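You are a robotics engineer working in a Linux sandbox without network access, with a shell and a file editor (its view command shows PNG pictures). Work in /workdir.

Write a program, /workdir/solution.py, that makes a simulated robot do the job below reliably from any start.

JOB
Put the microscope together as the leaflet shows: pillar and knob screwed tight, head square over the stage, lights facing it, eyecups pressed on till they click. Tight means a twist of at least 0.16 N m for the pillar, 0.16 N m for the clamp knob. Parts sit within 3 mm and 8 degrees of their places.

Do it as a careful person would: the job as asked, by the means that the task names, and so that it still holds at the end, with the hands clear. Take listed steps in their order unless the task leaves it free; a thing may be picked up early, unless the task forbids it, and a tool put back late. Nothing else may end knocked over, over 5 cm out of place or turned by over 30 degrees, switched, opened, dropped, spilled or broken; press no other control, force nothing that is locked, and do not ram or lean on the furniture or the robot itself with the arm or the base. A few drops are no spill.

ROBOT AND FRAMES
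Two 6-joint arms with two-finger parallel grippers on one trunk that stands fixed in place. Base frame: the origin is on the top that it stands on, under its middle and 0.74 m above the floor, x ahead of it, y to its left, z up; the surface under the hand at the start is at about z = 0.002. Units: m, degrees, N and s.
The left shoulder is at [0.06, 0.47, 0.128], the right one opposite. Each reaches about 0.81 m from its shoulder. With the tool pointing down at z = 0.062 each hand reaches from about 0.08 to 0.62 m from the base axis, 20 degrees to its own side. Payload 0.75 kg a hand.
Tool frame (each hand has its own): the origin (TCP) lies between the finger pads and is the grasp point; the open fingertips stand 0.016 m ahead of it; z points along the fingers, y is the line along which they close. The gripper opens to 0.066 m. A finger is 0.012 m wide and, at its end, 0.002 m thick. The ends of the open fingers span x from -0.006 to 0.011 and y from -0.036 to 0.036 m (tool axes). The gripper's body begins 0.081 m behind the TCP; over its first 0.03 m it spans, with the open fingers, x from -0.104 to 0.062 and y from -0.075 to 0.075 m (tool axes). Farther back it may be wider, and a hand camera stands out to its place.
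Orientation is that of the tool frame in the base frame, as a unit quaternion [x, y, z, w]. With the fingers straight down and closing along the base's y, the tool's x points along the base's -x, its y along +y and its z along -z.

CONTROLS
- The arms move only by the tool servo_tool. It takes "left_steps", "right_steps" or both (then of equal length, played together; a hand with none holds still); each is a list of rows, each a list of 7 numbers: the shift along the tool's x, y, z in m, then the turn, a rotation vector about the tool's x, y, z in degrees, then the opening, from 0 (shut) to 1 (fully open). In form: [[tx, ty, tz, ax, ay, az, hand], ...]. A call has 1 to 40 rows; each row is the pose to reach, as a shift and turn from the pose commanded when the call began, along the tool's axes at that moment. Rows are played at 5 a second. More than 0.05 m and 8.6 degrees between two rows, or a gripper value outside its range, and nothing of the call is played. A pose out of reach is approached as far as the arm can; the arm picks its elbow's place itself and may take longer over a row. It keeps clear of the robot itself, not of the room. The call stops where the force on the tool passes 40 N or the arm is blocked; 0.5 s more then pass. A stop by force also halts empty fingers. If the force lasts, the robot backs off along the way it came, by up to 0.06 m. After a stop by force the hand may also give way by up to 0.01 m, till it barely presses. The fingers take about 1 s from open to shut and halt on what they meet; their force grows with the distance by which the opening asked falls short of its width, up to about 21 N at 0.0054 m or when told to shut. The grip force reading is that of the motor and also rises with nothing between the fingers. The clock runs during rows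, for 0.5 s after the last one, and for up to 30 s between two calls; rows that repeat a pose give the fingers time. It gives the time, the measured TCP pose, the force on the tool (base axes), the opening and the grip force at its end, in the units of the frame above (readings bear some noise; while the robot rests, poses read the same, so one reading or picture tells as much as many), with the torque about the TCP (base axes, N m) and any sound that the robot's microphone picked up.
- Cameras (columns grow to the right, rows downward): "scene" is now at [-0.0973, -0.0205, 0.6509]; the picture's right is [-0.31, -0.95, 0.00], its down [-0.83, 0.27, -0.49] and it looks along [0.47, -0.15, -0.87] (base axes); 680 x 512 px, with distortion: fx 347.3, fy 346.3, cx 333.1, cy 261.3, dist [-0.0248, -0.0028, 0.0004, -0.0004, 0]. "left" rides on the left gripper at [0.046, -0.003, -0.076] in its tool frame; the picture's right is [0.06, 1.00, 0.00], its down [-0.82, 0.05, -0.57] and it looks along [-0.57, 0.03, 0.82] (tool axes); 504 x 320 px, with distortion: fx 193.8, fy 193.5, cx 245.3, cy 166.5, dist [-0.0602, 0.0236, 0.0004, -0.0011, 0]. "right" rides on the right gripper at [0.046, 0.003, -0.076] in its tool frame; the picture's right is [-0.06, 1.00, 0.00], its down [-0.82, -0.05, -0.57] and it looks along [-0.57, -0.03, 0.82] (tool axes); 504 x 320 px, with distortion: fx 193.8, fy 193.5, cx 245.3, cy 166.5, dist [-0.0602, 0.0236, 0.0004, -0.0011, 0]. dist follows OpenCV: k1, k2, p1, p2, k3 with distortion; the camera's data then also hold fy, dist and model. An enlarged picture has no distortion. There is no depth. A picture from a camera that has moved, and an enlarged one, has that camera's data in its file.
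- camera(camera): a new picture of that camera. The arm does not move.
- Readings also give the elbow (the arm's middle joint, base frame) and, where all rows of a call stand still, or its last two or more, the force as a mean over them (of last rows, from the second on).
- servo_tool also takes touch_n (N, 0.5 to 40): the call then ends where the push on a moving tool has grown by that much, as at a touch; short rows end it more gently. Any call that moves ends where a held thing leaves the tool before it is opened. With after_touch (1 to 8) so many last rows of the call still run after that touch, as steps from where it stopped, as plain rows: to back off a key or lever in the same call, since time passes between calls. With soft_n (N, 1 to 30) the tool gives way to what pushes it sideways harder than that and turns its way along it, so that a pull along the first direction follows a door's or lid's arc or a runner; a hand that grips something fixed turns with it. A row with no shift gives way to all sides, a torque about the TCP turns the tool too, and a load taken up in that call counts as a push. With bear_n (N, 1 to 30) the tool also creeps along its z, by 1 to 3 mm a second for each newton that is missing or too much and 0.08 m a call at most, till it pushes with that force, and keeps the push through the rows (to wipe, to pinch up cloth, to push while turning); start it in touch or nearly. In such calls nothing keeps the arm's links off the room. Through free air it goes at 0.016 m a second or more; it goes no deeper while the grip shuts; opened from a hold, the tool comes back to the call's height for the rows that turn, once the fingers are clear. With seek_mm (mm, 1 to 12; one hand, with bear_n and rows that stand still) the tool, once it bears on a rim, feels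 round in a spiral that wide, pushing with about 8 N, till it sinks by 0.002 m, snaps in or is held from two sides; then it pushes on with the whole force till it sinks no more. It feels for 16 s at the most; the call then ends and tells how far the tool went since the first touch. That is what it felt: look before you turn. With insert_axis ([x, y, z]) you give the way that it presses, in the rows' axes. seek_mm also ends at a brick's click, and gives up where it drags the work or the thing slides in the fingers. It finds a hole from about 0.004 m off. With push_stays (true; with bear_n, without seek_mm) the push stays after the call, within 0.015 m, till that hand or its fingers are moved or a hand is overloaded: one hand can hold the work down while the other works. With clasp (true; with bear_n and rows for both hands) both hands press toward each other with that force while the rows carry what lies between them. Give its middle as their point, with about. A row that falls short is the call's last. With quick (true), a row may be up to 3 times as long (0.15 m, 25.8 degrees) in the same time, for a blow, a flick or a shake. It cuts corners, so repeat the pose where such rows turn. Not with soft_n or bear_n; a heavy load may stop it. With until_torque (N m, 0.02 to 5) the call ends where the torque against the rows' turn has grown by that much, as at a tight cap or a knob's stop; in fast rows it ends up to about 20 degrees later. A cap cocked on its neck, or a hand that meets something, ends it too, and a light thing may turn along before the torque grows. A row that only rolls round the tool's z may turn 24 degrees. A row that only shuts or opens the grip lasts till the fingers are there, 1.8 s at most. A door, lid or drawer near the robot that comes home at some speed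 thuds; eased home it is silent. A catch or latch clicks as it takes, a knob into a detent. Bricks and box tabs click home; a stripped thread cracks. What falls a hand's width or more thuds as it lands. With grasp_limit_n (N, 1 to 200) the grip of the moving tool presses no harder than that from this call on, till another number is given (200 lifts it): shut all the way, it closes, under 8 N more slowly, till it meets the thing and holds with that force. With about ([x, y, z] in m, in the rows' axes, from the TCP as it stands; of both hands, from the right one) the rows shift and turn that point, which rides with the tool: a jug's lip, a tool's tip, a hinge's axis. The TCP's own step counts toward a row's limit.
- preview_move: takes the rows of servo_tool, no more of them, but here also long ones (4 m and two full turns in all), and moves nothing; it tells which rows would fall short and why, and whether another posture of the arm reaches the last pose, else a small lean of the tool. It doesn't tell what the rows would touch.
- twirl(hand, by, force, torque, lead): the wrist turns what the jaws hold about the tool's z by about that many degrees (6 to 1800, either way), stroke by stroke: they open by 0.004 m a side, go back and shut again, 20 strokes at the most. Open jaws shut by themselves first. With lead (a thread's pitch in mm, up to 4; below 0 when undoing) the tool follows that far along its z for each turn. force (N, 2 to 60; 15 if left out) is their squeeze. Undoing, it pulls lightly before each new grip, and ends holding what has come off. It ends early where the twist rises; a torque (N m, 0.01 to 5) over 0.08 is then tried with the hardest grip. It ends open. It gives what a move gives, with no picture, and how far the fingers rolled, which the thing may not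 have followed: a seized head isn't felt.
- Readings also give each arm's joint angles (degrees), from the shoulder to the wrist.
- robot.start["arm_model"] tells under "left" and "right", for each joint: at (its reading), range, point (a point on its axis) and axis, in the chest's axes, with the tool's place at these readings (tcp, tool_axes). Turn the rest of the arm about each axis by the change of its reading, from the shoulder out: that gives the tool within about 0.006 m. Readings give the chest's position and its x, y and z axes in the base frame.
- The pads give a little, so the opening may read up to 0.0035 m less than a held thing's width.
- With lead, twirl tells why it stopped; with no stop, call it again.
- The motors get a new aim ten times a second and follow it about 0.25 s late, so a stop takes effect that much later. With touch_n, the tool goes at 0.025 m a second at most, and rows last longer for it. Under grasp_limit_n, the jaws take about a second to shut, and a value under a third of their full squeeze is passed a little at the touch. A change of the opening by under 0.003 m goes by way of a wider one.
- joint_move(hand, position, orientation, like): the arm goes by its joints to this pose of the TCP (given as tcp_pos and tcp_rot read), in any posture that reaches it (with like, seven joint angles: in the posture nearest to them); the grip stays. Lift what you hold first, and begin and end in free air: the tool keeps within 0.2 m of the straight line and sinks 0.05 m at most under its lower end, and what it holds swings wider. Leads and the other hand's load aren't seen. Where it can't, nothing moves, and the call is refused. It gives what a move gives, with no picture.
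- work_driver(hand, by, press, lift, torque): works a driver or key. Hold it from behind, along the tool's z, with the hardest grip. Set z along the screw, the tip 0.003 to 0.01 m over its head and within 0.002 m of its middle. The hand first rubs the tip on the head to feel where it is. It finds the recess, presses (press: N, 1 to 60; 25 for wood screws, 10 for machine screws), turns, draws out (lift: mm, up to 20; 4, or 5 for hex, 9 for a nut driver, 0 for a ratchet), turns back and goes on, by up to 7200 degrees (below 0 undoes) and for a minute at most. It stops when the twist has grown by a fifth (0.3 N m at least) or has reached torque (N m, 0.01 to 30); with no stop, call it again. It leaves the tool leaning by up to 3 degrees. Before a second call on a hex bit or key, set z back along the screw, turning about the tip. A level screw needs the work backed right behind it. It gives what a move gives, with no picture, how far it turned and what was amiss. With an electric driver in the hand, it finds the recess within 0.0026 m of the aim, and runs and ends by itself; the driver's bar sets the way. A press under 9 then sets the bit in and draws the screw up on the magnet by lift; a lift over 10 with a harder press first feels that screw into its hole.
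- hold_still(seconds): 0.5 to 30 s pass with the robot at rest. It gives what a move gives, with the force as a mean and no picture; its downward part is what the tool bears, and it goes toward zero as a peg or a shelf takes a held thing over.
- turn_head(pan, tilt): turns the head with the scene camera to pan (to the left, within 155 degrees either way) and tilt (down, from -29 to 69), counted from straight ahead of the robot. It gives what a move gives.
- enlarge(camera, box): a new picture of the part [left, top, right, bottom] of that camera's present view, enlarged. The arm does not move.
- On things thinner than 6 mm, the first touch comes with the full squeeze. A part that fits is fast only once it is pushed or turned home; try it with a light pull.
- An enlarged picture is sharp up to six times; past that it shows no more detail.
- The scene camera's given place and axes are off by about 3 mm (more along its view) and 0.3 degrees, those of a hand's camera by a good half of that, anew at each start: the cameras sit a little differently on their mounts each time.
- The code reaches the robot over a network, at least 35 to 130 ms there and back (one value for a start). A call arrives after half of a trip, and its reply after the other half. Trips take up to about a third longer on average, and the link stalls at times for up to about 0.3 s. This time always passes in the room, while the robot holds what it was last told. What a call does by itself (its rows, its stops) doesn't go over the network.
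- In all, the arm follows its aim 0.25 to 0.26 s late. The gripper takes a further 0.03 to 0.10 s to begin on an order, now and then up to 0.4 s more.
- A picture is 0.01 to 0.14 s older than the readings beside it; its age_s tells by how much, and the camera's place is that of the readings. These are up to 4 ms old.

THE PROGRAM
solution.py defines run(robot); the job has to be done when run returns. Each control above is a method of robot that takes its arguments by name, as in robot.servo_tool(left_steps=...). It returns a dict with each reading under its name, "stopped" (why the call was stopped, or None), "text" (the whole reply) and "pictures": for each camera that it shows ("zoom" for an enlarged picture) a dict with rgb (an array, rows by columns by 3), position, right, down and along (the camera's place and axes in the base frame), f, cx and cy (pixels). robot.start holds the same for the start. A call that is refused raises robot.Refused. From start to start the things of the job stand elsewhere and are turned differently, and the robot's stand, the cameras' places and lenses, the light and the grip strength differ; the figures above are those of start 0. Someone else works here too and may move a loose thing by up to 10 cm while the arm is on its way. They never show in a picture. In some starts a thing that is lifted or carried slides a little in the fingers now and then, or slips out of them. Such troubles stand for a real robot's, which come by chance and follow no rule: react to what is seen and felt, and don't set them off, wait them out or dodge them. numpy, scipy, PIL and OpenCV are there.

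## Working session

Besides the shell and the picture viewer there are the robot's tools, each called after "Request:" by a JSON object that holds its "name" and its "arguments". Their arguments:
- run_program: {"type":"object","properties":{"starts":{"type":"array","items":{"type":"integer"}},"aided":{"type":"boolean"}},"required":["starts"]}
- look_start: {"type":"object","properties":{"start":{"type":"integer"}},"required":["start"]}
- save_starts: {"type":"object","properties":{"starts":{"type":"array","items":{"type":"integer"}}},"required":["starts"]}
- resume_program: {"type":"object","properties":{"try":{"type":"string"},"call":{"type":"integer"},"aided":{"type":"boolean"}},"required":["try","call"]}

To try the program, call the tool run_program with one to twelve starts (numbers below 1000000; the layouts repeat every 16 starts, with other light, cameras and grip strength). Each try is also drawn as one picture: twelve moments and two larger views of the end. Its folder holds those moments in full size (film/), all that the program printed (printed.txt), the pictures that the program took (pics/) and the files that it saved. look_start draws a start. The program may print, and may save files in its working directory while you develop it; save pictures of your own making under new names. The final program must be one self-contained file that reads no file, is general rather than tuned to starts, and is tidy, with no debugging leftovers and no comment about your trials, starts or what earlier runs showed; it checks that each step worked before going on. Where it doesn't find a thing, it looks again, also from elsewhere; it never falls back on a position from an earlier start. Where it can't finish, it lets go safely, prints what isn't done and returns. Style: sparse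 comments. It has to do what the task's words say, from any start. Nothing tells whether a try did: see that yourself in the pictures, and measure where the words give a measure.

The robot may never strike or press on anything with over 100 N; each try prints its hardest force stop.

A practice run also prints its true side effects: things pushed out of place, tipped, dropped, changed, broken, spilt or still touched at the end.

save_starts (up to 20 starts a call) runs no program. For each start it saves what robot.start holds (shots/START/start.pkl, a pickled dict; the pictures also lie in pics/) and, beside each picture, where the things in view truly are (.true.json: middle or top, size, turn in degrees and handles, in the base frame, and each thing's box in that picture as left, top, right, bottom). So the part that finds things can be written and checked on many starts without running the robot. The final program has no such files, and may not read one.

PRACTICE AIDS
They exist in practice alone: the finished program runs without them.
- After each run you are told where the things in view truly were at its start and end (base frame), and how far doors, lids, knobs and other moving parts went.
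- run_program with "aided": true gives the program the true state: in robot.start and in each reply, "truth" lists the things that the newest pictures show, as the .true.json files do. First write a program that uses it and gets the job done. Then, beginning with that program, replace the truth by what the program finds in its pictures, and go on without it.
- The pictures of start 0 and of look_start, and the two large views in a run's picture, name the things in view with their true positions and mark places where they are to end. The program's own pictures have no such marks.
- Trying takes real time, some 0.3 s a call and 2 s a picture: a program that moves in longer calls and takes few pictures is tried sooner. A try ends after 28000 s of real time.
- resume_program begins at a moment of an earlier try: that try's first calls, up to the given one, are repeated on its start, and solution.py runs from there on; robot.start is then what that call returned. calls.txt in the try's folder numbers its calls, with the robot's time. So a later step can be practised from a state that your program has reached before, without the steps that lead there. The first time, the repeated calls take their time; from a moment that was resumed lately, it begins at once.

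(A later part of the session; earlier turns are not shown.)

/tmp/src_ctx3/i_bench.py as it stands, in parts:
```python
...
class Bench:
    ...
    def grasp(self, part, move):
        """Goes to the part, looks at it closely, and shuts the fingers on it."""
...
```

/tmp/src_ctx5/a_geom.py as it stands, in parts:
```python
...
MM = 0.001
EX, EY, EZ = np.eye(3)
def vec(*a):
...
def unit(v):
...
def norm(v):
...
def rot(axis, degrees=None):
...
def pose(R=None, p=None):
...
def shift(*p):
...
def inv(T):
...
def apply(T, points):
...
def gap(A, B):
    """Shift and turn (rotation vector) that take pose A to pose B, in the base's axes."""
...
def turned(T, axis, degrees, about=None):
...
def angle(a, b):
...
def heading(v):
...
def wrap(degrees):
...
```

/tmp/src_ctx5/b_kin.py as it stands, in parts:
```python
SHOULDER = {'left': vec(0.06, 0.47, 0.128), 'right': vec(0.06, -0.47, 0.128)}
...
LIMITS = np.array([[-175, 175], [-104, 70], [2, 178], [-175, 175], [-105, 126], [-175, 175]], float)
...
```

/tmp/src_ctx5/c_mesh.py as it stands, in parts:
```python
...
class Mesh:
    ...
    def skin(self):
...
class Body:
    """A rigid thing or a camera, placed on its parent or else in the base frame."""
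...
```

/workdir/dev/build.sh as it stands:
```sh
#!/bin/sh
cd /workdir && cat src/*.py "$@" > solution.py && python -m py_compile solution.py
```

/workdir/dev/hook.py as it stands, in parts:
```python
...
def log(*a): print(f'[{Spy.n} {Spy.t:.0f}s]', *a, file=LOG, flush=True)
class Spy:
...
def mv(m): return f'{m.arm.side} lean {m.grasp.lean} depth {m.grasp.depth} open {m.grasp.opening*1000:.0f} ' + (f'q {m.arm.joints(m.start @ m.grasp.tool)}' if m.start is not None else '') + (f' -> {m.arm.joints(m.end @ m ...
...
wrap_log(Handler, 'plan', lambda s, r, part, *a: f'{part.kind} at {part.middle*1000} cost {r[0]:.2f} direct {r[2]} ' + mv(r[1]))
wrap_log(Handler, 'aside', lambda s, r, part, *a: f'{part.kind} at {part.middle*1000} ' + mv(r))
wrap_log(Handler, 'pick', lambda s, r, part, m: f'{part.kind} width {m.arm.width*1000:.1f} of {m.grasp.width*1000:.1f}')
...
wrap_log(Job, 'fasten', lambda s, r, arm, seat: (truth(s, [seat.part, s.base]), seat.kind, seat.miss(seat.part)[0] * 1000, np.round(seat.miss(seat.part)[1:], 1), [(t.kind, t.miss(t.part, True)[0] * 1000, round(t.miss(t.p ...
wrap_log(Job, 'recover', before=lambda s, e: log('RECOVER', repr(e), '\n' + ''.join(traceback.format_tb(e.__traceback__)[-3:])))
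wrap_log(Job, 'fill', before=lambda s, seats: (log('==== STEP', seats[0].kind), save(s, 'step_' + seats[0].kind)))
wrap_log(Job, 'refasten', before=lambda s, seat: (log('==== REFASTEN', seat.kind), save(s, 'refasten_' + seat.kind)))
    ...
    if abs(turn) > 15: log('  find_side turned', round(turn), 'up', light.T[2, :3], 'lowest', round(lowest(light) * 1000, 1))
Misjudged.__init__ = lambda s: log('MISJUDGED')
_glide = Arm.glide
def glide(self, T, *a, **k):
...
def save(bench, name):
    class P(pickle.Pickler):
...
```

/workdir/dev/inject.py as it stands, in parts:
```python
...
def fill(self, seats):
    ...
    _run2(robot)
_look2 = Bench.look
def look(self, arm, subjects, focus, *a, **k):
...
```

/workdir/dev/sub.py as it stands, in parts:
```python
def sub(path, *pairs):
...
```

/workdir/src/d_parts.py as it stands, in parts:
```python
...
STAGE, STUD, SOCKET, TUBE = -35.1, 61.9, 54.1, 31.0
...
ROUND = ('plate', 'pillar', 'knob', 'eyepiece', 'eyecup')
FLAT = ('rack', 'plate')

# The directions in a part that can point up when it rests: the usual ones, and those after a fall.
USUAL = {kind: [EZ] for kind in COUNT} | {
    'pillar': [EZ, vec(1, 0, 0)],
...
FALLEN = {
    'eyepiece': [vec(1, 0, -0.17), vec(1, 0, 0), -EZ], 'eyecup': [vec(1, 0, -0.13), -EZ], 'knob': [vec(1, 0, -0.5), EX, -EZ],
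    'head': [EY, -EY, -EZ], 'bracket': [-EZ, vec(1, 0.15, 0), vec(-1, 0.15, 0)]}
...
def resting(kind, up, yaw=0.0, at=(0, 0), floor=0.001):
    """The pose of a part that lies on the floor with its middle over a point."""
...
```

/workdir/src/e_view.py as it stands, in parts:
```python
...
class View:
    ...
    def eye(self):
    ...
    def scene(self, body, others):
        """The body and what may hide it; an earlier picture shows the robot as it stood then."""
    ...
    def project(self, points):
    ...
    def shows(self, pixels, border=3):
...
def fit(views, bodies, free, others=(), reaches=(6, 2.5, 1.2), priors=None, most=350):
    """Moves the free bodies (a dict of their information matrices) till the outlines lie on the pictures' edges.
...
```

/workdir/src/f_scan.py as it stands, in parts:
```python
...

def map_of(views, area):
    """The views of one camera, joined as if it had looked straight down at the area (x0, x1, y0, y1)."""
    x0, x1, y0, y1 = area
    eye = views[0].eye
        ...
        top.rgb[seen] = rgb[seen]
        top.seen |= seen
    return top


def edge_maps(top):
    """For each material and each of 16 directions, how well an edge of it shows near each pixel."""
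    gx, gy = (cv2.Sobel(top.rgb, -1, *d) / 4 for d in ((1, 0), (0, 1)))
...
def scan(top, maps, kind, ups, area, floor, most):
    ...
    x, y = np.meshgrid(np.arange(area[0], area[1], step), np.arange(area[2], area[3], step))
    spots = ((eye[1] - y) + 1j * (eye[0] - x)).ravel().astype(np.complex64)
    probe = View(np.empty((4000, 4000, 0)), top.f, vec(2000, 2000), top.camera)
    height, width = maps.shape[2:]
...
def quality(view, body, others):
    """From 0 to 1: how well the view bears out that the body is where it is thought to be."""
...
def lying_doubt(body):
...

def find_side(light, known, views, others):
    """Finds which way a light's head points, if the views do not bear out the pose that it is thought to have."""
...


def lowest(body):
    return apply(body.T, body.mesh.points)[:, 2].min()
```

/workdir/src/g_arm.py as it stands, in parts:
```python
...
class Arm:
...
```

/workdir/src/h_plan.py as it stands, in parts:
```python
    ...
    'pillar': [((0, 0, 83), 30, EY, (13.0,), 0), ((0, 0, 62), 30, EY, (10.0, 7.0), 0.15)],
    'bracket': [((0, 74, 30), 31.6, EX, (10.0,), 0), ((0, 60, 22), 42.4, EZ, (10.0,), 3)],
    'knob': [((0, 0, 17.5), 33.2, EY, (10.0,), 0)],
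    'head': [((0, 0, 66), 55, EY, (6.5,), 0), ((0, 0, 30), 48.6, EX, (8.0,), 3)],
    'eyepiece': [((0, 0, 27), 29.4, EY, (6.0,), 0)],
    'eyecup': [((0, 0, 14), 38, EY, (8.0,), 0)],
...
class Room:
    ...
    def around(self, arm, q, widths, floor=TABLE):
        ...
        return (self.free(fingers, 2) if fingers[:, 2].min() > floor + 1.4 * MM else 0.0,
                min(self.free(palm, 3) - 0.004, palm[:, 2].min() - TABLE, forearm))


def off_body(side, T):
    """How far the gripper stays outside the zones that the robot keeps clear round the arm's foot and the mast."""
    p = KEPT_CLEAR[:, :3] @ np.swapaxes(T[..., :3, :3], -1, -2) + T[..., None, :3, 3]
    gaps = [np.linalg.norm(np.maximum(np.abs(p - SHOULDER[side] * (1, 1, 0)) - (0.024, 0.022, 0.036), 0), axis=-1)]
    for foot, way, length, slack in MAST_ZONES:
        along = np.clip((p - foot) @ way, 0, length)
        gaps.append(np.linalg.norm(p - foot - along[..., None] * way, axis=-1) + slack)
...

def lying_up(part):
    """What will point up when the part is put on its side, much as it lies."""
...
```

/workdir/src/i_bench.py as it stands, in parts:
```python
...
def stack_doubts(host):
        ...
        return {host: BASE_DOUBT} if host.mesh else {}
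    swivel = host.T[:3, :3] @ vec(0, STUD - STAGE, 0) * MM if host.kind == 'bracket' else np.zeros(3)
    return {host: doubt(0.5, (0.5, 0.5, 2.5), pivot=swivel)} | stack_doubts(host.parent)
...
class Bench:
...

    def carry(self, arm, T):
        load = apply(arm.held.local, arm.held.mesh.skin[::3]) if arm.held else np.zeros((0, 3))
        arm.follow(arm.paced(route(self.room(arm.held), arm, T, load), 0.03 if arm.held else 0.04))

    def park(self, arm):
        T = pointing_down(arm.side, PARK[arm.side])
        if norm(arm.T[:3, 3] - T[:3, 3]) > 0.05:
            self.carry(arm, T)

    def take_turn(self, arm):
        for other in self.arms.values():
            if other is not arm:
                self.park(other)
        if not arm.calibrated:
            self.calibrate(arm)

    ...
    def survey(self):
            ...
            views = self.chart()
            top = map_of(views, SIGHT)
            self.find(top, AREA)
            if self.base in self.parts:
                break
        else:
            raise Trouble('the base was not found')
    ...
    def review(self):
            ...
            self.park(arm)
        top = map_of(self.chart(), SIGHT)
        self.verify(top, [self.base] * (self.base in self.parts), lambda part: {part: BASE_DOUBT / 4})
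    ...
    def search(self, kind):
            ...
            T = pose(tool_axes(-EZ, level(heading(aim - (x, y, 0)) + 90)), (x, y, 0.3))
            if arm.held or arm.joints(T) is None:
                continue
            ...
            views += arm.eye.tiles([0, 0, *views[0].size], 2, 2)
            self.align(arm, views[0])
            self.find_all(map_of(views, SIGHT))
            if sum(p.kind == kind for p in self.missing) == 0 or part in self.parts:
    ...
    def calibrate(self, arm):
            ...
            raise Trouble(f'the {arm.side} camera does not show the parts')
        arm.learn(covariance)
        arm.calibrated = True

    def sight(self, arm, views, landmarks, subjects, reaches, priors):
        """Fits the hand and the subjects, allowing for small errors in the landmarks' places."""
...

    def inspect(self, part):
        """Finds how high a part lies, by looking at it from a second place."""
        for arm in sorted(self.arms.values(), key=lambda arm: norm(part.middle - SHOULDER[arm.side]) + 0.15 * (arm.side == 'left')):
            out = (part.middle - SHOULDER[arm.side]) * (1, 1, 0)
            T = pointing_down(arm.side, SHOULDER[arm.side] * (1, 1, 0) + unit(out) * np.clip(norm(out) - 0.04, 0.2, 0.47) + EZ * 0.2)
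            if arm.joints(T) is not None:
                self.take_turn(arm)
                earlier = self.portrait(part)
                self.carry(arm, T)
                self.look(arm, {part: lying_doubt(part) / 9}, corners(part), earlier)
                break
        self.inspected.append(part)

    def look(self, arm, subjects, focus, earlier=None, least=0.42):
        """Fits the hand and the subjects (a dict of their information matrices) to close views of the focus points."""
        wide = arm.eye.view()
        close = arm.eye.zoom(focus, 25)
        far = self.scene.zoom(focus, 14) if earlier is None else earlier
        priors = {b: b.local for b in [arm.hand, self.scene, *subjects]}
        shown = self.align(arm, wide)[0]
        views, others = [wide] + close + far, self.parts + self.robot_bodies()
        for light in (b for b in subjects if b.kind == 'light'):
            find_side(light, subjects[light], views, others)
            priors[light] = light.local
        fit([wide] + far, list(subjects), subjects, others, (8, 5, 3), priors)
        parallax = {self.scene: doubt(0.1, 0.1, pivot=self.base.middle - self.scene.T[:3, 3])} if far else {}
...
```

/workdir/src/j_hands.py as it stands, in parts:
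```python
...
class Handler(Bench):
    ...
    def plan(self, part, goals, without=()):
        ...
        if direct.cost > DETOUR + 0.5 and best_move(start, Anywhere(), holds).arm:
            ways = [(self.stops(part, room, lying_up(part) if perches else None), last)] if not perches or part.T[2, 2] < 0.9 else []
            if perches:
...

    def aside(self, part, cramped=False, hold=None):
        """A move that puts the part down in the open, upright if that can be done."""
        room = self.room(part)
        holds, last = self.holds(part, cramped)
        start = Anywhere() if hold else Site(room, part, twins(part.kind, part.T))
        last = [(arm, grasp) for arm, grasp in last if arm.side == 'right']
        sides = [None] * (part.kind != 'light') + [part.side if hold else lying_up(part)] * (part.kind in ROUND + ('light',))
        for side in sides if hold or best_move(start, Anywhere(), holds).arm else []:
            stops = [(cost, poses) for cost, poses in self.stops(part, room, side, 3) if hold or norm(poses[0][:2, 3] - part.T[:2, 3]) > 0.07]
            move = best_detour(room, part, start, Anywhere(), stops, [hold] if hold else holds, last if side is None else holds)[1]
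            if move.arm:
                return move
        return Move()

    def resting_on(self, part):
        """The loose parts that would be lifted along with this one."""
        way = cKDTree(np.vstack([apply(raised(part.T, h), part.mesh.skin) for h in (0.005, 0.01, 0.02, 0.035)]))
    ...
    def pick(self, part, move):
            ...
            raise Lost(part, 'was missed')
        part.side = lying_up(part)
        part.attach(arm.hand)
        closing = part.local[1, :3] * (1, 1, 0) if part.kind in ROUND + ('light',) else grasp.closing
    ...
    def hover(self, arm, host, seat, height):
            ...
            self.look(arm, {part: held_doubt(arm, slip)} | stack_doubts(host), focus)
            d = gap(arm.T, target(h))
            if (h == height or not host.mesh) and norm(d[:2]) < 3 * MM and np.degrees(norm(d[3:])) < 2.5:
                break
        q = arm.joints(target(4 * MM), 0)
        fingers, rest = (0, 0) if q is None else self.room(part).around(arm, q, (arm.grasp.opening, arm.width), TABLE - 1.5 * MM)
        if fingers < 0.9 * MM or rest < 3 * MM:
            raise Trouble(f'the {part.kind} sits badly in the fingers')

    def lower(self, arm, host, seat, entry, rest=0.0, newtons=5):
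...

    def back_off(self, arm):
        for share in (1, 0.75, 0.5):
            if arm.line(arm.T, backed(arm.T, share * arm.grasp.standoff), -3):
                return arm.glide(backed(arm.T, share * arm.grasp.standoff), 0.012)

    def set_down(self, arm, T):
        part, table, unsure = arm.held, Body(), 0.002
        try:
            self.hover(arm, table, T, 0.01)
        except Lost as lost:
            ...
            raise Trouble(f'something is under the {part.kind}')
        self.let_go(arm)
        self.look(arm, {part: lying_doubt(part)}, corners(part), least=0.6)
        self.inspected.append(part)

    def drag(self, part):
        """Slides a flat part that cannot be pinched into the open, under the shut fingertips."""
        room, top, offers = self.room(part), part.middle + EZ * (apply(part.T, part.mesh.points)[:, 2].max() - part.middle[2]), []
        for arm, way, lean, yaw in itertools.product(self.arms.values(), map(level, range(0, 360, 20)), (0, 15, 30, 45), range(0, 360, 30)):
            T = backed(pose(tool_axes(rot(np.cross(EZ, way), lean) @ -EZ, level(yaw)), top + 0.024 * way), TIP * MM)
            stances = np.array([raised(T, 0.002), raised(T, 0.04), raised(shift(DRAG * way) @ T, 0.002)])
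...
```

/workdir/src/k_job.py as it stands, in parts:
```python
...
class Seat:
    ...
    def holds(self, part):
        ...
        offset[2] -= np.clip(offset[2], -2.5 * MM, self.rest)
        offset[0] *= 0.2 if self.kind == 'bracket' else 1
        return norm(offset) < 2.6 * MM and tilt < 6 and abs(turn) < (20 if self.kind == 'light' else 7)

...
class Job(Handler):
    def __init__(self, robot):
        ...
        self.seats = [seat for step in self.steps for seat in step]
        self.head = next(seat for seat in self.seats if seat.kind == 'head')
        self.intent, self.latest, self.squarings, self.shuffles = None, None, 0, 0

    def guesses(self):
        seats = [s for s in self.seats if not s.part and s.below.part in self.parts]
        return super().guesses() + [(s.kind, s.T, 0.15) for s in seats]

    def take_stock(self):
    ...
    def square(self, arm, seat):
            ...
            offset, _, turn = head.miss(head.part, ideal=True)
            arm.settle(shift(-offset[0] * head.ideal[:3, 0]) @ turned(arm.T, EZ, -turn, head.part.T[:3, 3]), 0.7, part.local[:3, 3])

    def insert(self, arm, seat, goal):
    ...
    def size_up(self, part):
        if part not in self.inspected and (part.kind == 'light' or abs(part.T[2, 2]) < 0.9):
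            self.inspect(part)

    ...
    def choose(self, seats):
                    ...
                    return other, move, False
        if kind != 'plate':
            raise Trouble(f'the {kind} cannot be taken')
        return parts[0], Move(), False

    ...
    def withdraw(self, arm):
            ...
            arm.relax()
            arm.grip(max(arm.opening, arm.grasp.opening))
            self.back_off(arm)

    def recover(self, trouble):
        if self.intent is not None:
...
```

```bash
cd /workdir; cp -r src /tmp/src_033; cat dev/sub.py; cat > /tmp/e1.py <<'E'
exec(open('/workdir/dev/sub.py').read())
sub('src/d_parts.py',
"FLAT = ('rack', 'plate')\n", "FLAT = ('rack', 'plate')\nSQUAT = ('knob', 'eyepiece', 'eyecup')\nSLEEVE = vec(0, STUD - STAGE, 0) * MM\n")
sub('src/f_scan.py',
'''def map_of(views, area):
    """The views of one camera, joined as if it had looked straight down at the area (x0, x1, y0, y1)."""
''','''def map_of(views, area, walls):
    """The views of one camera, joined as if it had looked straight down at the area (x0, x1, y0, y1)."""
''',
'''        top.seen |= seen
    return top
''','''        top.seen |= seen
    at, hidden = top.project(walls[walls[:, 2] < 0.7 * eye[2]]), np.zeros(size[::-1], np.uint8)
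    hidden[tuple(at[top.shows(at)].astype(int).T[::-1])] = 1
    top.table = top.seen & (cv2.morphologyEx(hidden, cv2.MORPH_CLOSE, np.ones((25, 25))) == 0)
    return top
''',
'''    spots = ((eye[1] - y) + 1j * (eye[0] - x)).ravel().astype(np.complex64)
''','''    u, v = np.clip(top.project(np.column_stack([x.ravel(), y.ravel(), 0 * x.ravel()])), 0, top.size - 1).astype(int).T
    spots = ((eye[1] - y) + 1j * (eye[0] - x)).ravel().astype(np.complex64)[top.table[v, u]]
''',
('def find_side(', 'def lowest('),
'''def find_lie(part, known, views, others):
    """Tries the poses that look much like the part's own: a light's head turned aside, a squat part tipped over."""
    if part.kind == 'light':
        poses = [part.T @ pose(rot(EZ, turn)) for turn in (45, -45, 90, -90, 135, -135, 180)]
    else:
        poses = [resting(part.kind, up, yaw, part.middle, lowest(part))
                 for up in [EZ] + FALLEN[part.kind] for yaw in range(0, 360, 360 if abs(up[2]) == 1 else 45)]
    best = (-1.0, None)
    for k, T in enumerate([part.T] + poses):
        part.T = T
        fit(views, [part], {part: known if part.kind == 'light' else lying_doubt(part)}, others, (8, 5, 3, 1.5), most=100)
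        scores = sorted(quality(view, part, others) for view in views)[-2:]
        best = max(best, (np.mean(scores) + 0.04 * (k == 0) + 20 * min(lowest(part) + 0.002, 0), part.local), key=lambda b: b[0])
        if best[0] > 0.9 and part.kind == 'light':
            break
    part.local = best[1]


''')
sub('src/h_plan.py',
'''((0, 60, 22), 42.4, EZ, (10.0,), 3)],''','''((0, 60, 22), 42.4, EZ, (10.0,), 3)]
    + [((x, 47.3, 23.6), 27.6, EY, (4.0,), 3) for x in (-25, 25)],''',
'''((0, 0, 30), 48.6, EX, (8.0,), 3)],''','''((0, 0, 30), 48.6, EX, (8.0,), 3)]
    + [((x, 0, 93), 29.8, EX, (8.0,), 3) for x in (-TUBE, TUBE)],''',
('def lying_up(', None),
'''def lying_sides(part, up):
    """What may point up when the part is put on its side, the nearest to this direction first."""
    if part.kind in ('head', 'bracket'):
        return sorted((side for side in FALLEN[part.kind] if not side[2]), key=lambda side: angle(side, up))
    up = up * (1, 1, 0) if part.kind == 'light' else EX
    ups = [unit(up + 1e-9) * np.cos(a) + EZ * np.sin(a) for a in np.radians(np.arange(-25, 26))]
    return [min(ups, key=lambda u: part.mesh.middle * EZ @ u - (part.mesh.points @ u).min())]


def escape(room, arm):
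    """Joint stations that lead out of a tight spot, upward and toward an easy posture."""
    stations, chance = [arm.q], np.random.default_rng(0)
    merit = lambda q: room.clearance(arm, q) + 0.15 * min(arm.true(q)[2, 3], 0.3) - 0.0004 * norm(q[1:5] - (0, 90, 0, 80))
    for _ in range(20):
        steps = stations[-1] + chance.normal(size=(30, 6)) * (0.7, 0.7, 0.7, 1.5, 1.5, 1)
        stations.append(max(np.clip(steps, LIMITS[:, 0] + 2, LIMITS[:, 1] - 2), key=merit))
    return stations


def route(room, arm, T):
    """Joint stations from where the arm is to a pose, lifted as far as it takes to pass everything; None if there is no way."""
    end, best = arm.joints(T), (0.4, None)
    if end is None:
        raise Trouble(f'the {arm.side} arm does not reach')

    def above(P, height, drawn):
        Q = raised(P, max(height - P[2, 3], 0))
        inward = unit((SHOULDER[arm.side] - P[:3, 3]) * (1, 1, 0))
        for pull in np.arange(drawn, 0.2, 0.02):
            q = arm.joints(shift(inward * pull) @ Q)
            if q is not None and q[2] > 22 or pull == 0 and height <= P[2, 3]:
                return q
        return None

    ends = [(arm.T, room.clearance(arm, arm.q)), (T, max(room.clearance(arm, end), 0))]
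    heights = np.r_[0, np.arange(min(arm.T[2, 3], T[2, 3]) + 0.03, 0.45, 0.035)]
    for (first, last), height in itertools.product(((0, 0), (0.05, 0), (0, 0.05), (-0.04, -0.04)), heights):
        stations = [arm.q, above(arm.T, height, first), above(T, height, last), end]
        if any(q is None for q in stations) or max(np.abs(stations[k] - stations[k + 1]).max() for k in (0, 2)) > 100:
            continue
        share = 1.0
        for q in arm.paced(stations, 0.02):
            place = arm.true(q)[:3, 3]
            need = min([0.018] + [min(clear, 0.7 * clear) + 0.2 * norm(place - P[:3, 3]) for P, clear in ends])
            share = min(share, 1 + (room.clearance(arm, q) - need) / max(need, 0.002))
            if share < best[0]:
                break
        if share >= 1:
            return stations
        best = max(best, (share, stations), key=lambda b: b[0])
    return best[1]
''',
'''                min(self.free(palm, 3) - 0.004, palm[:, 2].min() - TABLE, forearm))
''','''                min(self.free(palm, 3) - 0.004, palm[:, 2].min() - TABLE, forearm))

    def clearance(self, arm, q):
        """The least clearance of the arm and of what it holds."""
        T, load = arm.true(q), [apply(arm.held.local, arm.held.mesh.skin[::3])] if arm.held else []
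        points = apply(T, np.vstack(load + [[0, arm.width / 2, TIP * MM]]))
        return min(*self.around(arm, q, (max(arm.opening, arm.width),)), self.free(points), points[:, 2].min() - TABLE,
                   off_body(arm.side, T) + 0.006)
''')
sub('src/i_bench.py',
"host.T[:3, :3] @ vec(0, STUD - STAGE, 0) * MM if", "host.T[:3, :3] @ SLEEVE if",
('    def carry(', '    def park('),
'''    def carry(self, arm, T):
        room = self.room(arm.held)
        stations = route(room, arm, T)
        if not stations:
            arm.follow(arm.paced(escape(room, arm), 0.02))
            stations = route(room, arm, T)
        if not stations:
            raise Trouble(f'the {arm.side} arm has no clear way')
        arm.follow(arm.paced(stations, 0.03 if arm.held else 0.04))

    def roomy(self, arm, T):
        q = arm.joints(T)
        return q is not None and self.room().clearance(arm, q) > 0.012

''',
'''            top = map_of(views, SIGHT)
            self.find(top, AREA)''','''            self.find(map_of(views, SIGHT, self.walls), AREA)''',
'''        top = map_of(views, SIGHT)
        self.find_all(top)
        self.walls = np.vstack([leaflet_dots(top, self.parts), neighbour_dots(top)])
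        self.spots = bare_spots(top, self.parts)
''','''        top = map_of(views, SIGHT, self.walls)
        self.walls = np.vstack([leaflet_dots(top, self.parts), neighbour_dots(top)])
        self.inspected = [p for p in self.parts if p.kind in SQUAT]
        self.find_all(map_of(views, SIGHT, self.walls))
        self.spots = bare_spots(top, self.parts)
''',
"top = map_of(self.chart(), SIGHT)", "top = map_of(self.chart(), SIGHT, self.walls)",
"            if arm.held or arm.joints(T) is None:", "            if arm.held or not self.roomy(arm, T):",
'''            self.align(arm, views[0])
            self.find_all(map_of(views, SIGHT))''','''            self.align(arm, views[0])
            self.find_all(map_of(views, SIGHT, self.walls))''',
('    def inspect(', '    def look('),
'''    def inspect(self, part):
        """Finds how a part lies and how high, by looking at it from a second place."""
        arms = sorted(self.arms.values(), key=lambda arm: norm(part.middle - SHOULDER[arm.side]) + 0.15 * (arm.side == 'left'))
        for arm, (short, height) in itertools.product(arms, ((0.04, 0.2), (0.1, 0.2), (0.06, 0.27), (0.14, 0.28))):
            foot = SHOULDER[arm.side] * (1, 1, 0)
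            out = (part.middle - foot) * (1, 1, 0)
            T = pointing_down(arm.side, foot + unit(out) * np.clip(norm(out) - short, 0.2, 0.47) + EZ * height)
            if self.roomy(arm, T):
                self.take_turn(arm)
                earlier = self.portrait(part)
                self.carry(arm, T)
                self.look(arm, {part: lying_doubt(part) / 9}, corners(part), earlier)
                break
        self.inspected.append(part)

    def ground(self, part):
        """Brings a part that seems to be sunk in the table back up, along the scene camera's line of sight."""
        back = self.scene.T[:3, 3] - part.middle
        part.T = shift(back / back[2] * max(-1.5 * MM - lowest(part), 0)) @ part.T

''',
'''        for light in (b for b in subjects if b.kind == 'light'):
            find_side(light, subjects[light], views, others)
            priors[light] = light.local
''','''        for part in subjects:
            if part.kind == 'light' or part.kind in SQUAT and part.parent is None and part not in self.inspected:
                find_lie(part, subjects[part], views, others)
                priors[part] = part.local
''',
'''        arm.learn(covariance)
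        return scores''','''        arm.learn(covariance)
        for part in set(subjects) & set(self.loose()):
            self.ground(part)
        return scores''')
sub('src/j_hands.py',
"lying_up(part) if perches else None), last)]", "lying_sides(part, part.T[2, :3])[0] if perches else None), last)]",
('    def aside(', '    def resting_on('),
'''    def aside(self, part, cramped=False, hold=None):
        """A move that puts the part down in the open: upright, or else so that it can be stood up from there."""
        room, (holds, last) = self.room(part), self.holds(part, cramped)
        start, up = (Anywhere(), -hold[1].tool[:3, 2]) if hold else (Site(room, part, twins(part.kind, part.T)), part.T[2, :3])
        if not hold and not best_move(start, Anywhere(), holds).arm:
            return Move()
        for side in [None] * (part.kind != 'light') + lying_sides(part, up) + [up] * bool(hold):
            stops = [(cost, poses) for cost, poses in self.stops(part, room, side, 3) if hold or norm(poses[0][:2, 3] - part.T[:2, 3]) > 0.07]
            onward = last if side is None else self.holds(Body(part.mesh, resting(part.kind, side), kind=part.kind), True)[0]
            onward = [(arm, grasp) for arm, grasp in onward if arm.side == 'right' and abs(grasp.lean) < 50]
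            move = best_detour(room, part, start, Anywhere(), stops, [hold] if hold else holds, [hold] if side is up else onward)[1]
            if move.arm:
                return move
        return Move()

''',
"        part.side = lying_up(part)\n", "",
'''            d = gap(arm.T, target(h))
            if (h == height or not host.mesh) and norm(d[:2]) < 3 * MM and np.degrees(norm(d[3:])) < 2.5:
                break
        q = arm.joints(target(4 * MM), 0)
        fingers, rest = (0, 0) if q is None else self.room(part).around(arm, q, (arm.grasp.opening, arm.width), TABLE - 1.5 * MM)
        if fingers < 0.9 * MM or rest < 3 * MM:
            raise Trouble(f'the {part.kind} sits badly in the fingers')
''','''            q, d = arm.joints(target(4 * MM), 0), gap(arm.T, target(h))
            fingers, rest = (0, 0) if q is None else self.room(part).around(arm, q, (arm.grasp.opening, arm.width), TABLE - 1.5 * MM)
            if fingers < 0.9 * MM or rest < 3 * MM:
                raise Trouble(f'the {part.kind} sits badly in the fingers')
            if (h == height or not host.mesh) and norm(d[:2]) < 3 * MM and np.degrees(norm(d[3:])) < 2.5:
                break
''',
('    def back_off(', '    def set_down('),
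'''    def back_off(self, arm):
        room = self.room()
        for share in (1, 0.75, 0.5, 0.25):
            T = backed(arm.T, share * arm.grasp.standoff)
            line = arm.line(arm.T, T, -3)
            if line and room.around(arm, line[-1], (0,))[1] >= min(room.around(arm, arm.q, (0,))[1], 2 * MM):
                return arm.glide(T, 0.012)

''',
'''        self.let_go(arm)
        self.look(arm, {part: lying_doubt(part)}, corners(part), least=0.6)
        self.inspected.append(part)
''','''        self.let_go(arm)
        part.T = shift((part.middle - apply(T, part.mesh.middle)) * (1, 1, 0)) @ T
        self.look(arm, {part: lying_doubt(part)}, corners(part), least=0.6)
        self.inspected.append(part)
''',
'''        """Slides a flat part that cannot be pinched into the open, under the shut fingertips."""''',
'''        """Slides a part that cannot be pinched into the open, under the shut fingertips."""''',
"top + 0.024 * way), TIP * MM)", "top + (0.024 if part.kind == 'plate' else 0.006) * way), TIP * MM)")
sub('src/k_job.py',
'''        offset[0] *= 0.2 if self.kind == 'bracket' else 1
''','''        if self.kind == 'bracket':
            offset, turn = offset + rot(EZ, turn) @ SLEEVE - SLEEVE, 0
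''',
'''        self.head = next(seat for seat in self.seats if seat.kind == 'head')
''','''        self.head = next(seat for seat in self.seats if seat.kind == 'head')
        self.bracket = self.head.below
''',
'''        return super().guesses() + [(s.kind, s.T, 0.15) for s in seats]
''','''        swivels = [turned(self.bracket.T, EZ, a, apply(self.bracket.T, SLEEVE)) for a in range(5, 360, 5) if self.bracket.part]
        return super().guesses() + [(s.kind, s.T, 0.15) for s in seats] + [('bracket', T, 0.15) for T in swivels]
''',
'''            arm.settle(shift(-offset[0] * head.ideal[:3, 0]) @ turned(arm.T, EZ, -turn, head.part.T[:3, 3]), 0.7, part.local[:3, 3])
''','''            swivel, stud = wrap(heading(SLEEVE - offset) - 90), apply(head.ideal, SLEEVE)
            arc = [turned(turned(arm.T, EZ, share * (swivel - turn), head.part.T[:3, 3]), EZ, -share * swivel, stud)
                   for share in np.linspace(0, 1, int(abs(swivel) / 6) + 2)[1:]]
            for T in arc[:-1]:
                arm.glide(T, 0.005, touching=True)
            arm.settle(arc[-1], 0.7, part.local[:3, 3])
            self.bracket.part.T = turned(self.bracket.part.T, EZ, -swivel, stud)
''',
"(part.kind == 'light' or abs(part.T[2, 2]) < 0.9):\n            self.inspect", "(part.kind in SQUAT + ('light',) or abs(part.T[2, 2]) < 0.9):\n            self.inspect",
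'''        if kind != 'plate':
            raise Trouble(f'the {kind} cannot be taken')
''','''        if self.graspable(parts[0], True, []):
            raise Trouble(f'there is no place to turn the {kind}')
''',
'''            arm.grip(max(arm.opening, arm.grasp.opening))
            self.back_off(arm)
''','''            arm.grip(max(arm.opening, arm.grasp.opening))
            if part or self.room().clearance(arm, arm.q) < 0.015:
                self.back_off(arm)
''')
E
python /tmp/e1.py; grep -n "lying_up\|find_side\|\.side\b" src/*.py | grep -v "arm.side\|self.side" ; grep -n "find_side\|route(" dev/*.py
```

```text
def sub(path, *pairs):
    path='/workdir/'+path
    s=open(path).read()
    for a,b in zip(pairs[::2],pairs[1::2]):
        if isinstance(a,tuple): a=s[s.index(a[0]):s.index(a[1],s.index(a[0]))] if a[1] else s[s.index(a[0]):]
        assert a in s,(path,a)
        s=s.replace(a,b)
    open(path,'w').write(s)
dev/hook.py:106:_find_side = find_side
dev/hook.py:107:def find_side(light, *a):
dev/hook.py:108:    T = light.T; _find_side(light, *a); turn = heading((inv(T) @ light.T)[:3, 0])
dev/hook.py:109:    if abs(turn) > 15: log('  find_side turned', round(turn), 'up', light.T[2, :3], 'lowest', round(lowest(light) * 1000, 1))
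dev/inject.py:8:        path = arm.paced(route(self.room(arm.held), arm, T, apply(arm.held.local, arm.held.mesh.skin[::3])), 0.03)
```

```bash
cd /workdir; python - <<'E'
exec(open('/workdir/dev/sub.py').read())
sub('dev/hook.py',('_find_side = find_side','Misjudged.__init__'),
'''_find_lie = find_lie
def find_lie(part, *a):
    T = part.T; _find_lie(part, *a); turn = np.degrees(norm(gap(T, part.T)[3:])) if part.kind == 'light' else angle(T[:3, 2], part.T[:3, 2])
    if abs(turn) > 15: log('  find_lie turned', part.kind, round(turn), 'up', np.round(part.T[2, :3], 2).tolist(), 'lowest', round(lowest(part) * 1000, 1))
_escape = escape
def escape(room, arm):
    r = _escape(room, arm); log('ESCAPE', arm.q, '->', r[-1], room.clearance(arm, arm.q), room.clearance(arm, r[-1])); return r
''',
"''.join(traceback.format_tb(e.__traceback__)[-3:])))","' < '.join(f'{f.name}:{f.lineno}' for f in traceback.extract_tb(e.__traceback__)[::-1] if f.name != 'g')) or save(s, 'recover'))",
"log('RECOVER', repr(e), '\\n' + ","log('RECOVER', repr(e), ",
"f'{part.kind} at {part.middle*1000} ' + mv(r))","f'{part.kind} at {part.middle*1000} up {np.round(part.T[2,:3],2).tolist()} ' + mv(r) + (f' up {np.round(r.end[2,:3],2).tolist()}' if r.arm else ''))")
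sub('dev/inject.py',"route(self.room(arm.held), arm, T, apply(arm.held.local, arm.held.mesh.skin[::3]))","route(self.room(arm.held), arm, T)",
("_look2 = Bench.look",None),"")
open('dev/drops.py','w').write('''
# ---- drop tests without assembly, development only
KINDS = ['head', 'knob', 'eyecup', 'bracket', 'eyepiece', 'pillar', 'light']
class Ready(Exception): pass
def run(robot):
    robot = Spy(robot); chance = np.random.default_rng(int(robot.start['pictures']['scene']['rgb'].sum()))
    job = Job(robot); job.survey(); results = []
    choose = job.choose
    for kind in KINDS:
        seats = [s for s in job.seats if s.kind == kind]; dropped = False; trouble = None; setbacks = 0; job.shuffles = 0; verdict = 'FAILED'; t0 = Spy.t
        Spy.base = Spy.n
        def ch(seats):
            part, move, direct = choose(seats)
            if direct: raise Ready(part, move)
            return part, move, direct
        job.choose = ch
        for _ in range(12):
            try:
                if trouble: job.recover(trouble)
                trouble = None
                held = [a for a in job.arms.values() if a.held]
                if held: job.put_aside(held[0]); continue
                if dropped and any(p.kind == kind for p in job.missing): job.search(kind); continue
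                if dropped:
                    job.latest = target
                job.fill(seats)
            except Ready as r:
                part, move = r.args
                if dropped and part is not target: verdict = 'OTHER'; break
                try:
                    if dropped:
                        job.approach(part, move); job.back_off(move.arm); verdict = 'ready'; log('READY', kind); break
                    job.pick(part, move); arm = move.arm; job.lift(arm, 0.03)
                    seat = min(seats, key=lambda s: norm(s.T[:3, 3] - move.end[:3, 3]))
                    path = arm.paced(route(job.room(part), arm, raised(move.end, seat.entry + 0.02) @ inv(part.local)), 0.03)
                    arm.follow(path[:max(1, int(len(path) * chance.uniform(0.0, 0.55)))])
                    log('INJECT drop', kind, part.middle * 1000, 'lowest', round(lowest(part) * 1000))
                    arm.servo([[0] * 6 + [1]] * 2); arm.grip(0); dropped, target = True, part; job.intent = None
                    trouble = Trouble('injected drop'); t0 = Spy.t
                except Misjudged: job.intent = None
                except (Trouble, robot.Refused) as e: trouble = e; setbacks += 1
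            except Misjudged: job.intent = None
            except (Trouble, robot.Refused) as e:
                trouble = e; setbacks += 1
            except Exception:
                log(traceback.format_exc()); trouble = Trouble('crash'); setbacks += 1
            if setbacks > 2: break
        if trouble:
            try: job.recover(trouble)
            except (Trouble, robot.Refused) as e: log('recover failed', e)
        results.append(f'{kind}:{verdict}{"" if dropped else "(undropped)"}/{setbacks}/{Spy.t - t0:.0f}s'); log('VERDICT', results[-1])
    job.leave(); print(' '.join(results)); log('END')
''')
E
cat dev/lib.py | head -8; dev/build.sh dev/hook.py dev/drops.py; cat > /tmp/t3.py <<'E'
exec(open('/workdir/dev/off.py').read())
import time
np.set_printoptions(precision=1,suppress=True,linewidth=200)
def show(m): return 'none' if not m.arm else f'{m.arm.side} lean {m.grasp.lean} pt {m.grasp.point} cost {m.cost:.1f} end {m.end[:3,3]*1000} up {np.round(m.end[2,:3],2).tolist()}'
for path,kind in (('033_start74/step_pillar_299*','pillar'),('033_start74/step_pillar_501*','pillar'),('033_start67/step_knob_556*','knob'),('033_start17/step_head_854*','head'),('033_start72/step_head_1075*','head')):
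    b=load(path); b.inspect=lambda p:None
    p=[p for p in b.parts if p.kind==kind][0]; b.ground(p)
    for k in range(4):
        t=time.time()
        try: part,m,direct=b.choose([s for s in b.seats if s.kind==kind])
        except Trouble as e: print(path,e); break
        print(path,k,part.kind,part.middle*1000,show(m),direct,f'{time.time()-t:.0f}s')
        if direct or not m.arm: break
        part.T=m.end; b.latest=part
for path in '033_start70/step_pillar_298*',:
    b=load(path); arm=b.arms['left']; room=b.room(); T=pointing_down('left',PARK['left'])
    print(arm.q, route(room,arm,T) is not None)
    t=time.time(); st=escape(room,arm); print([ (room.clearance(arm,q)*1000).round() if hasattr(room.clearance(arm,q),'round') else room.clearance(arm,q)*1000 for q in st], st[-1], arm.true(st[-1])[:3,3]*1000, arm.T[:3,3]*1000,time.time()-t)
    arm.q=st[-1]; arm.hand.T=arm.true(arm.q); print(route(room,arm,T) is not None)
E
python /tmp/t3.py
```

```text
import sys, pickle, json, glob, os, time
sys.path.insert(0, '/workdir/dev')
from sheet import sheet
for f in sorted(glob.glob('/workdir/src/*.py')):
    exec(compile(open(f).read(),f,'exec'))
np.set_printoptions(precision=2, suppress=True, linewidth=170)
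def draw(view, bodies, others=(), crop=None, k=2, gamma=0.7):
    im = (np.clip(view.rgb * 0.85, 0, 1) ** gamma * 255).astype(np.uint8)
033_start74/step_pillar_299* 0 pillar [ 153.6 -245.5   15. ] right lean 90 pt [ 0.  0. 83.] cost 1.0 end [  26. -200.   17.] up [1.0, 0.0, 0.0] False 2s
033_start74/step_pillar_299* 1 pillar [ 100. -200.   17.] right lean 45.0 pt [ 0.  0. 62.] cost 3.0 end [ 100. -280.    2.] up [-0.0, 0.0, 1.0] False 1s
033_start74/step_pillar_299* 2 pillar [ 100. -280.   76.] right lean 0.0 pt [ 0.  0. 83.] cost 0.4 end [ 405.8 -190.2   24.7] up [-0.0, 0.0, 1.0] True 0s
033_start74/step_pillar_501* 0 pillar [  94.1 -195.4   15. ] right lean -60.0 pt [ 0.  0. 83.] cost 4.1 end [ 480. -480.    2.] up [0.0, -0.0, 1.0] False 2s
033_start74/step_pillar_501* 1 pillar [ 480. -480.   76.] right lean 0.0 pt [ 0.  0. 83.] cost 0.0 end [ 405.8 -190.2   24.7] up [-0.0, 0.0, 1.0] True 0s
033_start67/step_knob_556* 0 knob [ 450.8 -169.4   12.5] none False 4s
033_start17/step_head_854* 0 head [ 147.3 -282.8   26.7] none False 1s
033_start72/step_head_1075* 0 head [ 382.3 -399.8   28.4] right lean 45 pt [31.  0. 93.] cost 6.0 end [ 380. -460.    2.] up [0.0, 0.0, 1.0] False 1s
033_start72/step_head_1075* 1 head [ 380.  -460.    53.5] right lean 7.5 pt [ 0.  0. 66.] cost 0.5 end [ 328.9 -178.1  108.5] up [0.0, 0.01, 1.0] True 0s
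[-64.8  55.   37.2 -25.2 125.3 -38. ] False
[np.float64(9.0), np.float64(12.0), np.float64(20.0), np.float64(20.0), np.float64(20.0), np.float64(20.0), np.float64(20.0), np.float64(20.0), np.float64(20.0), np.float64(20.0), np.float64(20.0), np.float64(20.0), np.float64(20.0), np.float64(20.0), np.float64(20.0), np.float64(20.0), np.float64(20.0), np.float64(20.0), np.float64(20.0), np.float64(20.0), np.float64(20.0)] [-66.2  35.1  28.6 -17.6 114.8 -41.1] [212.9  -0.1 283.9] [197.   26.7 100.6] 1.1705570220947266
True
```

```bash
cd /workdir; cat > /tmp/t2.py <<'E'
exec(open('/workdir/dev/off.py').read())
np.set_printoptions(precision=1,suppress=True,linewidth=200)
b=load('033_start17/step_head_854*'); p=[p for p in b.parts if p.kind=='head'][0]; b.ground(p)
print([(q.kind,(q.middle*1000).round().tolist()) for q in b.loose()])
room=b.room(p); site=Site(room,p,twins('head',p.T)); res=[]
for arm,g in b.holds(p,True)[0]:
    c=site.postures(arm,g)
    for k in np.flatnonzero(c<np.inf):
        T=site.poses[k]@g.tool
        a=[room.around(arm,arm.joints(P,-5),(g.opening,),0) for P in (T,backed(T,.015),backed(T,g.standoff),raised(T,.035))]
        res.append((round(1000*min(min(x[0]+.004,x[1]) for x in a),1),arm.side,int(g.lean),g.point.tolist(),round(g.opening*1000),round(c[k],1),(np.array(a)*1000).round().tolist()))
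for r in sorted(res,reverse=True)[:8]: print(r)
print(sorted({(tuple(g.point),int(g.lean)) for a,g in b.holds(p,True)[0] if g.cost>=3 and g.point[0]>=0}))
E
python /tmp/t2.py | sed 's/np.float64//g' | cut -c1-900
```

```text
[('eyecup', [449.0, 41.0, 10.0]), ('eyecup', [460.0, -365.0, 10.0]), ('eyepiece', [457.0, -150.0, 21.0]), ('eyepiece', [414.0, -294.0, 21.0]), ('head', [147.0, -283.0, 27.0])]
((3.1), 'right', 75, [31.0, 0.0, 93.0], 46, (3.4), [[20.0, 7.0], [20.0, 8.0], [20.0, 3.0], [20.0, 12.0]])
((3.1), 'right', 75, [31.0, 0.0, 93.0], 39, (3.4), [[20.0, 7.0], [20.0, 8.0], [20.0, 3.0], [20.0, 12.0]])
((3.1), 'right', 75, [-31.0, 0.0, 93.0], 46, (3.4), [[20.0, 7.0], [20.0, 8.0], [20.0, 3.0], [20.0, 12.0]])
((3.1), 'right', 75, [-31.0, 0.0, 93.0], 39, (3.4), [[20.0, 7.0], [20.0, 8.0], [20.0, 3.0], [20.0, 12.0]])
((-2.6), 'right', 75, [31.0, 0.0, 93.0], 46, (3.8), [[20.0, 2.0], [20.0, -2.0], [20.0, -3.0], [20.0, 2.0]])
((-2.6), 'right', 75, [31.0, 0.0, 93.0], 39, (3.8), [[20.0, 2.0], [20.0, -2.0], [20.0, -3.0], [20.0, 2.0]])
((-2.6), 'right', 75, [-31.0, 0.0, 93.0], 46, (3.8), [[20.0, 2.0], [20.0, -2.0], [20.0, -3.0], [20.0, 2.0]])
((-2.6), 'right', 75, [-31.0, 0.0, 93.0], 39, (3.8), [[20.0, 2.0], [20.0, -2.0], [20.0, -3.0], [20.0, 2.0]])
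[(((0.0), (0.0), (30.0)), -150), (((0.0), (0.0), (30.0)), -135), (((0.0), (0.0), (30.0)), -120), (((0.0), (0.0), (30.0)), -105), (((0.0), (0.0), (30.0)), 105), (((0.0), (0.0), (30.0)), 120), (((0.0), (0.0), (30.0)), 150), (((31.0), (0.0), (93.0)), -75), (((31.0), (0.0), (93.0)), -60), (((31.0), (0.0), (93.0)), -45), (((31.0), (0.0), (93.0)), -30), (((31.0), (0.0), (93.0)), -15), (((31.0), (0.0), (93.0)), 0), (((31.0), (0.0), (93.0)), 15), (((31.0), (0.0), (93.0)), 30), (((31.0), (0.0), (93.0)), 45), (((31.0), (0.0), (93.0)), 60), (((31.0), (0.0), (93.0)), 75)]
```

```bash
cd /workdir; python - <<'E'
exec(open('/workdir/dev/sub.py').read())
sub('src/h_plan.py',"((0, 0, 30), 48.6, EX, (8.0,), 3)]\n    + [((x, 0, 93), 29.8, EX, (8.0,), 3) for x in (-TUBE, TUBE)],",
"((0, 0, 30), 48.6, EX, (8.0,), 3), ((0, 0, 22), 48.6, EX, (8.0,), 4)]\n    + [((x, 0, 93), 29.8, EX, (8.0,), 3) for x in (-TUBE, TUBE)],")
E
python /tmp/t3.py | grep start17; dev/build.sh dev/hook.py dev/drops.py
```

```text
033_start17/step_head_854* 0 head [ 147.3 -282.8   26.7] right lean -90 pt [ 0.  0. 22.] cost 5.3 end [ 248.5 -400.    29.5] up [0.0, 1.0, 0.0] False 2s
033_start17/step_head_854* 1 head [ 300.  -400.    29.5] right lean -45 pt [-31.   0.  93.] cost 5.9 end [ 320. -440.    2.] up [0.0, 0.0, 1.0] False 1s
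033_start17/step_head_854* 2 head [ 320.  -440.    53.5] right lean 7.5 pt [ 0.  0. 66.] cost 0.5 end [ 334.1 -190.4  108.8] up [-0.0, 0.0, 1.0] True 0s
```

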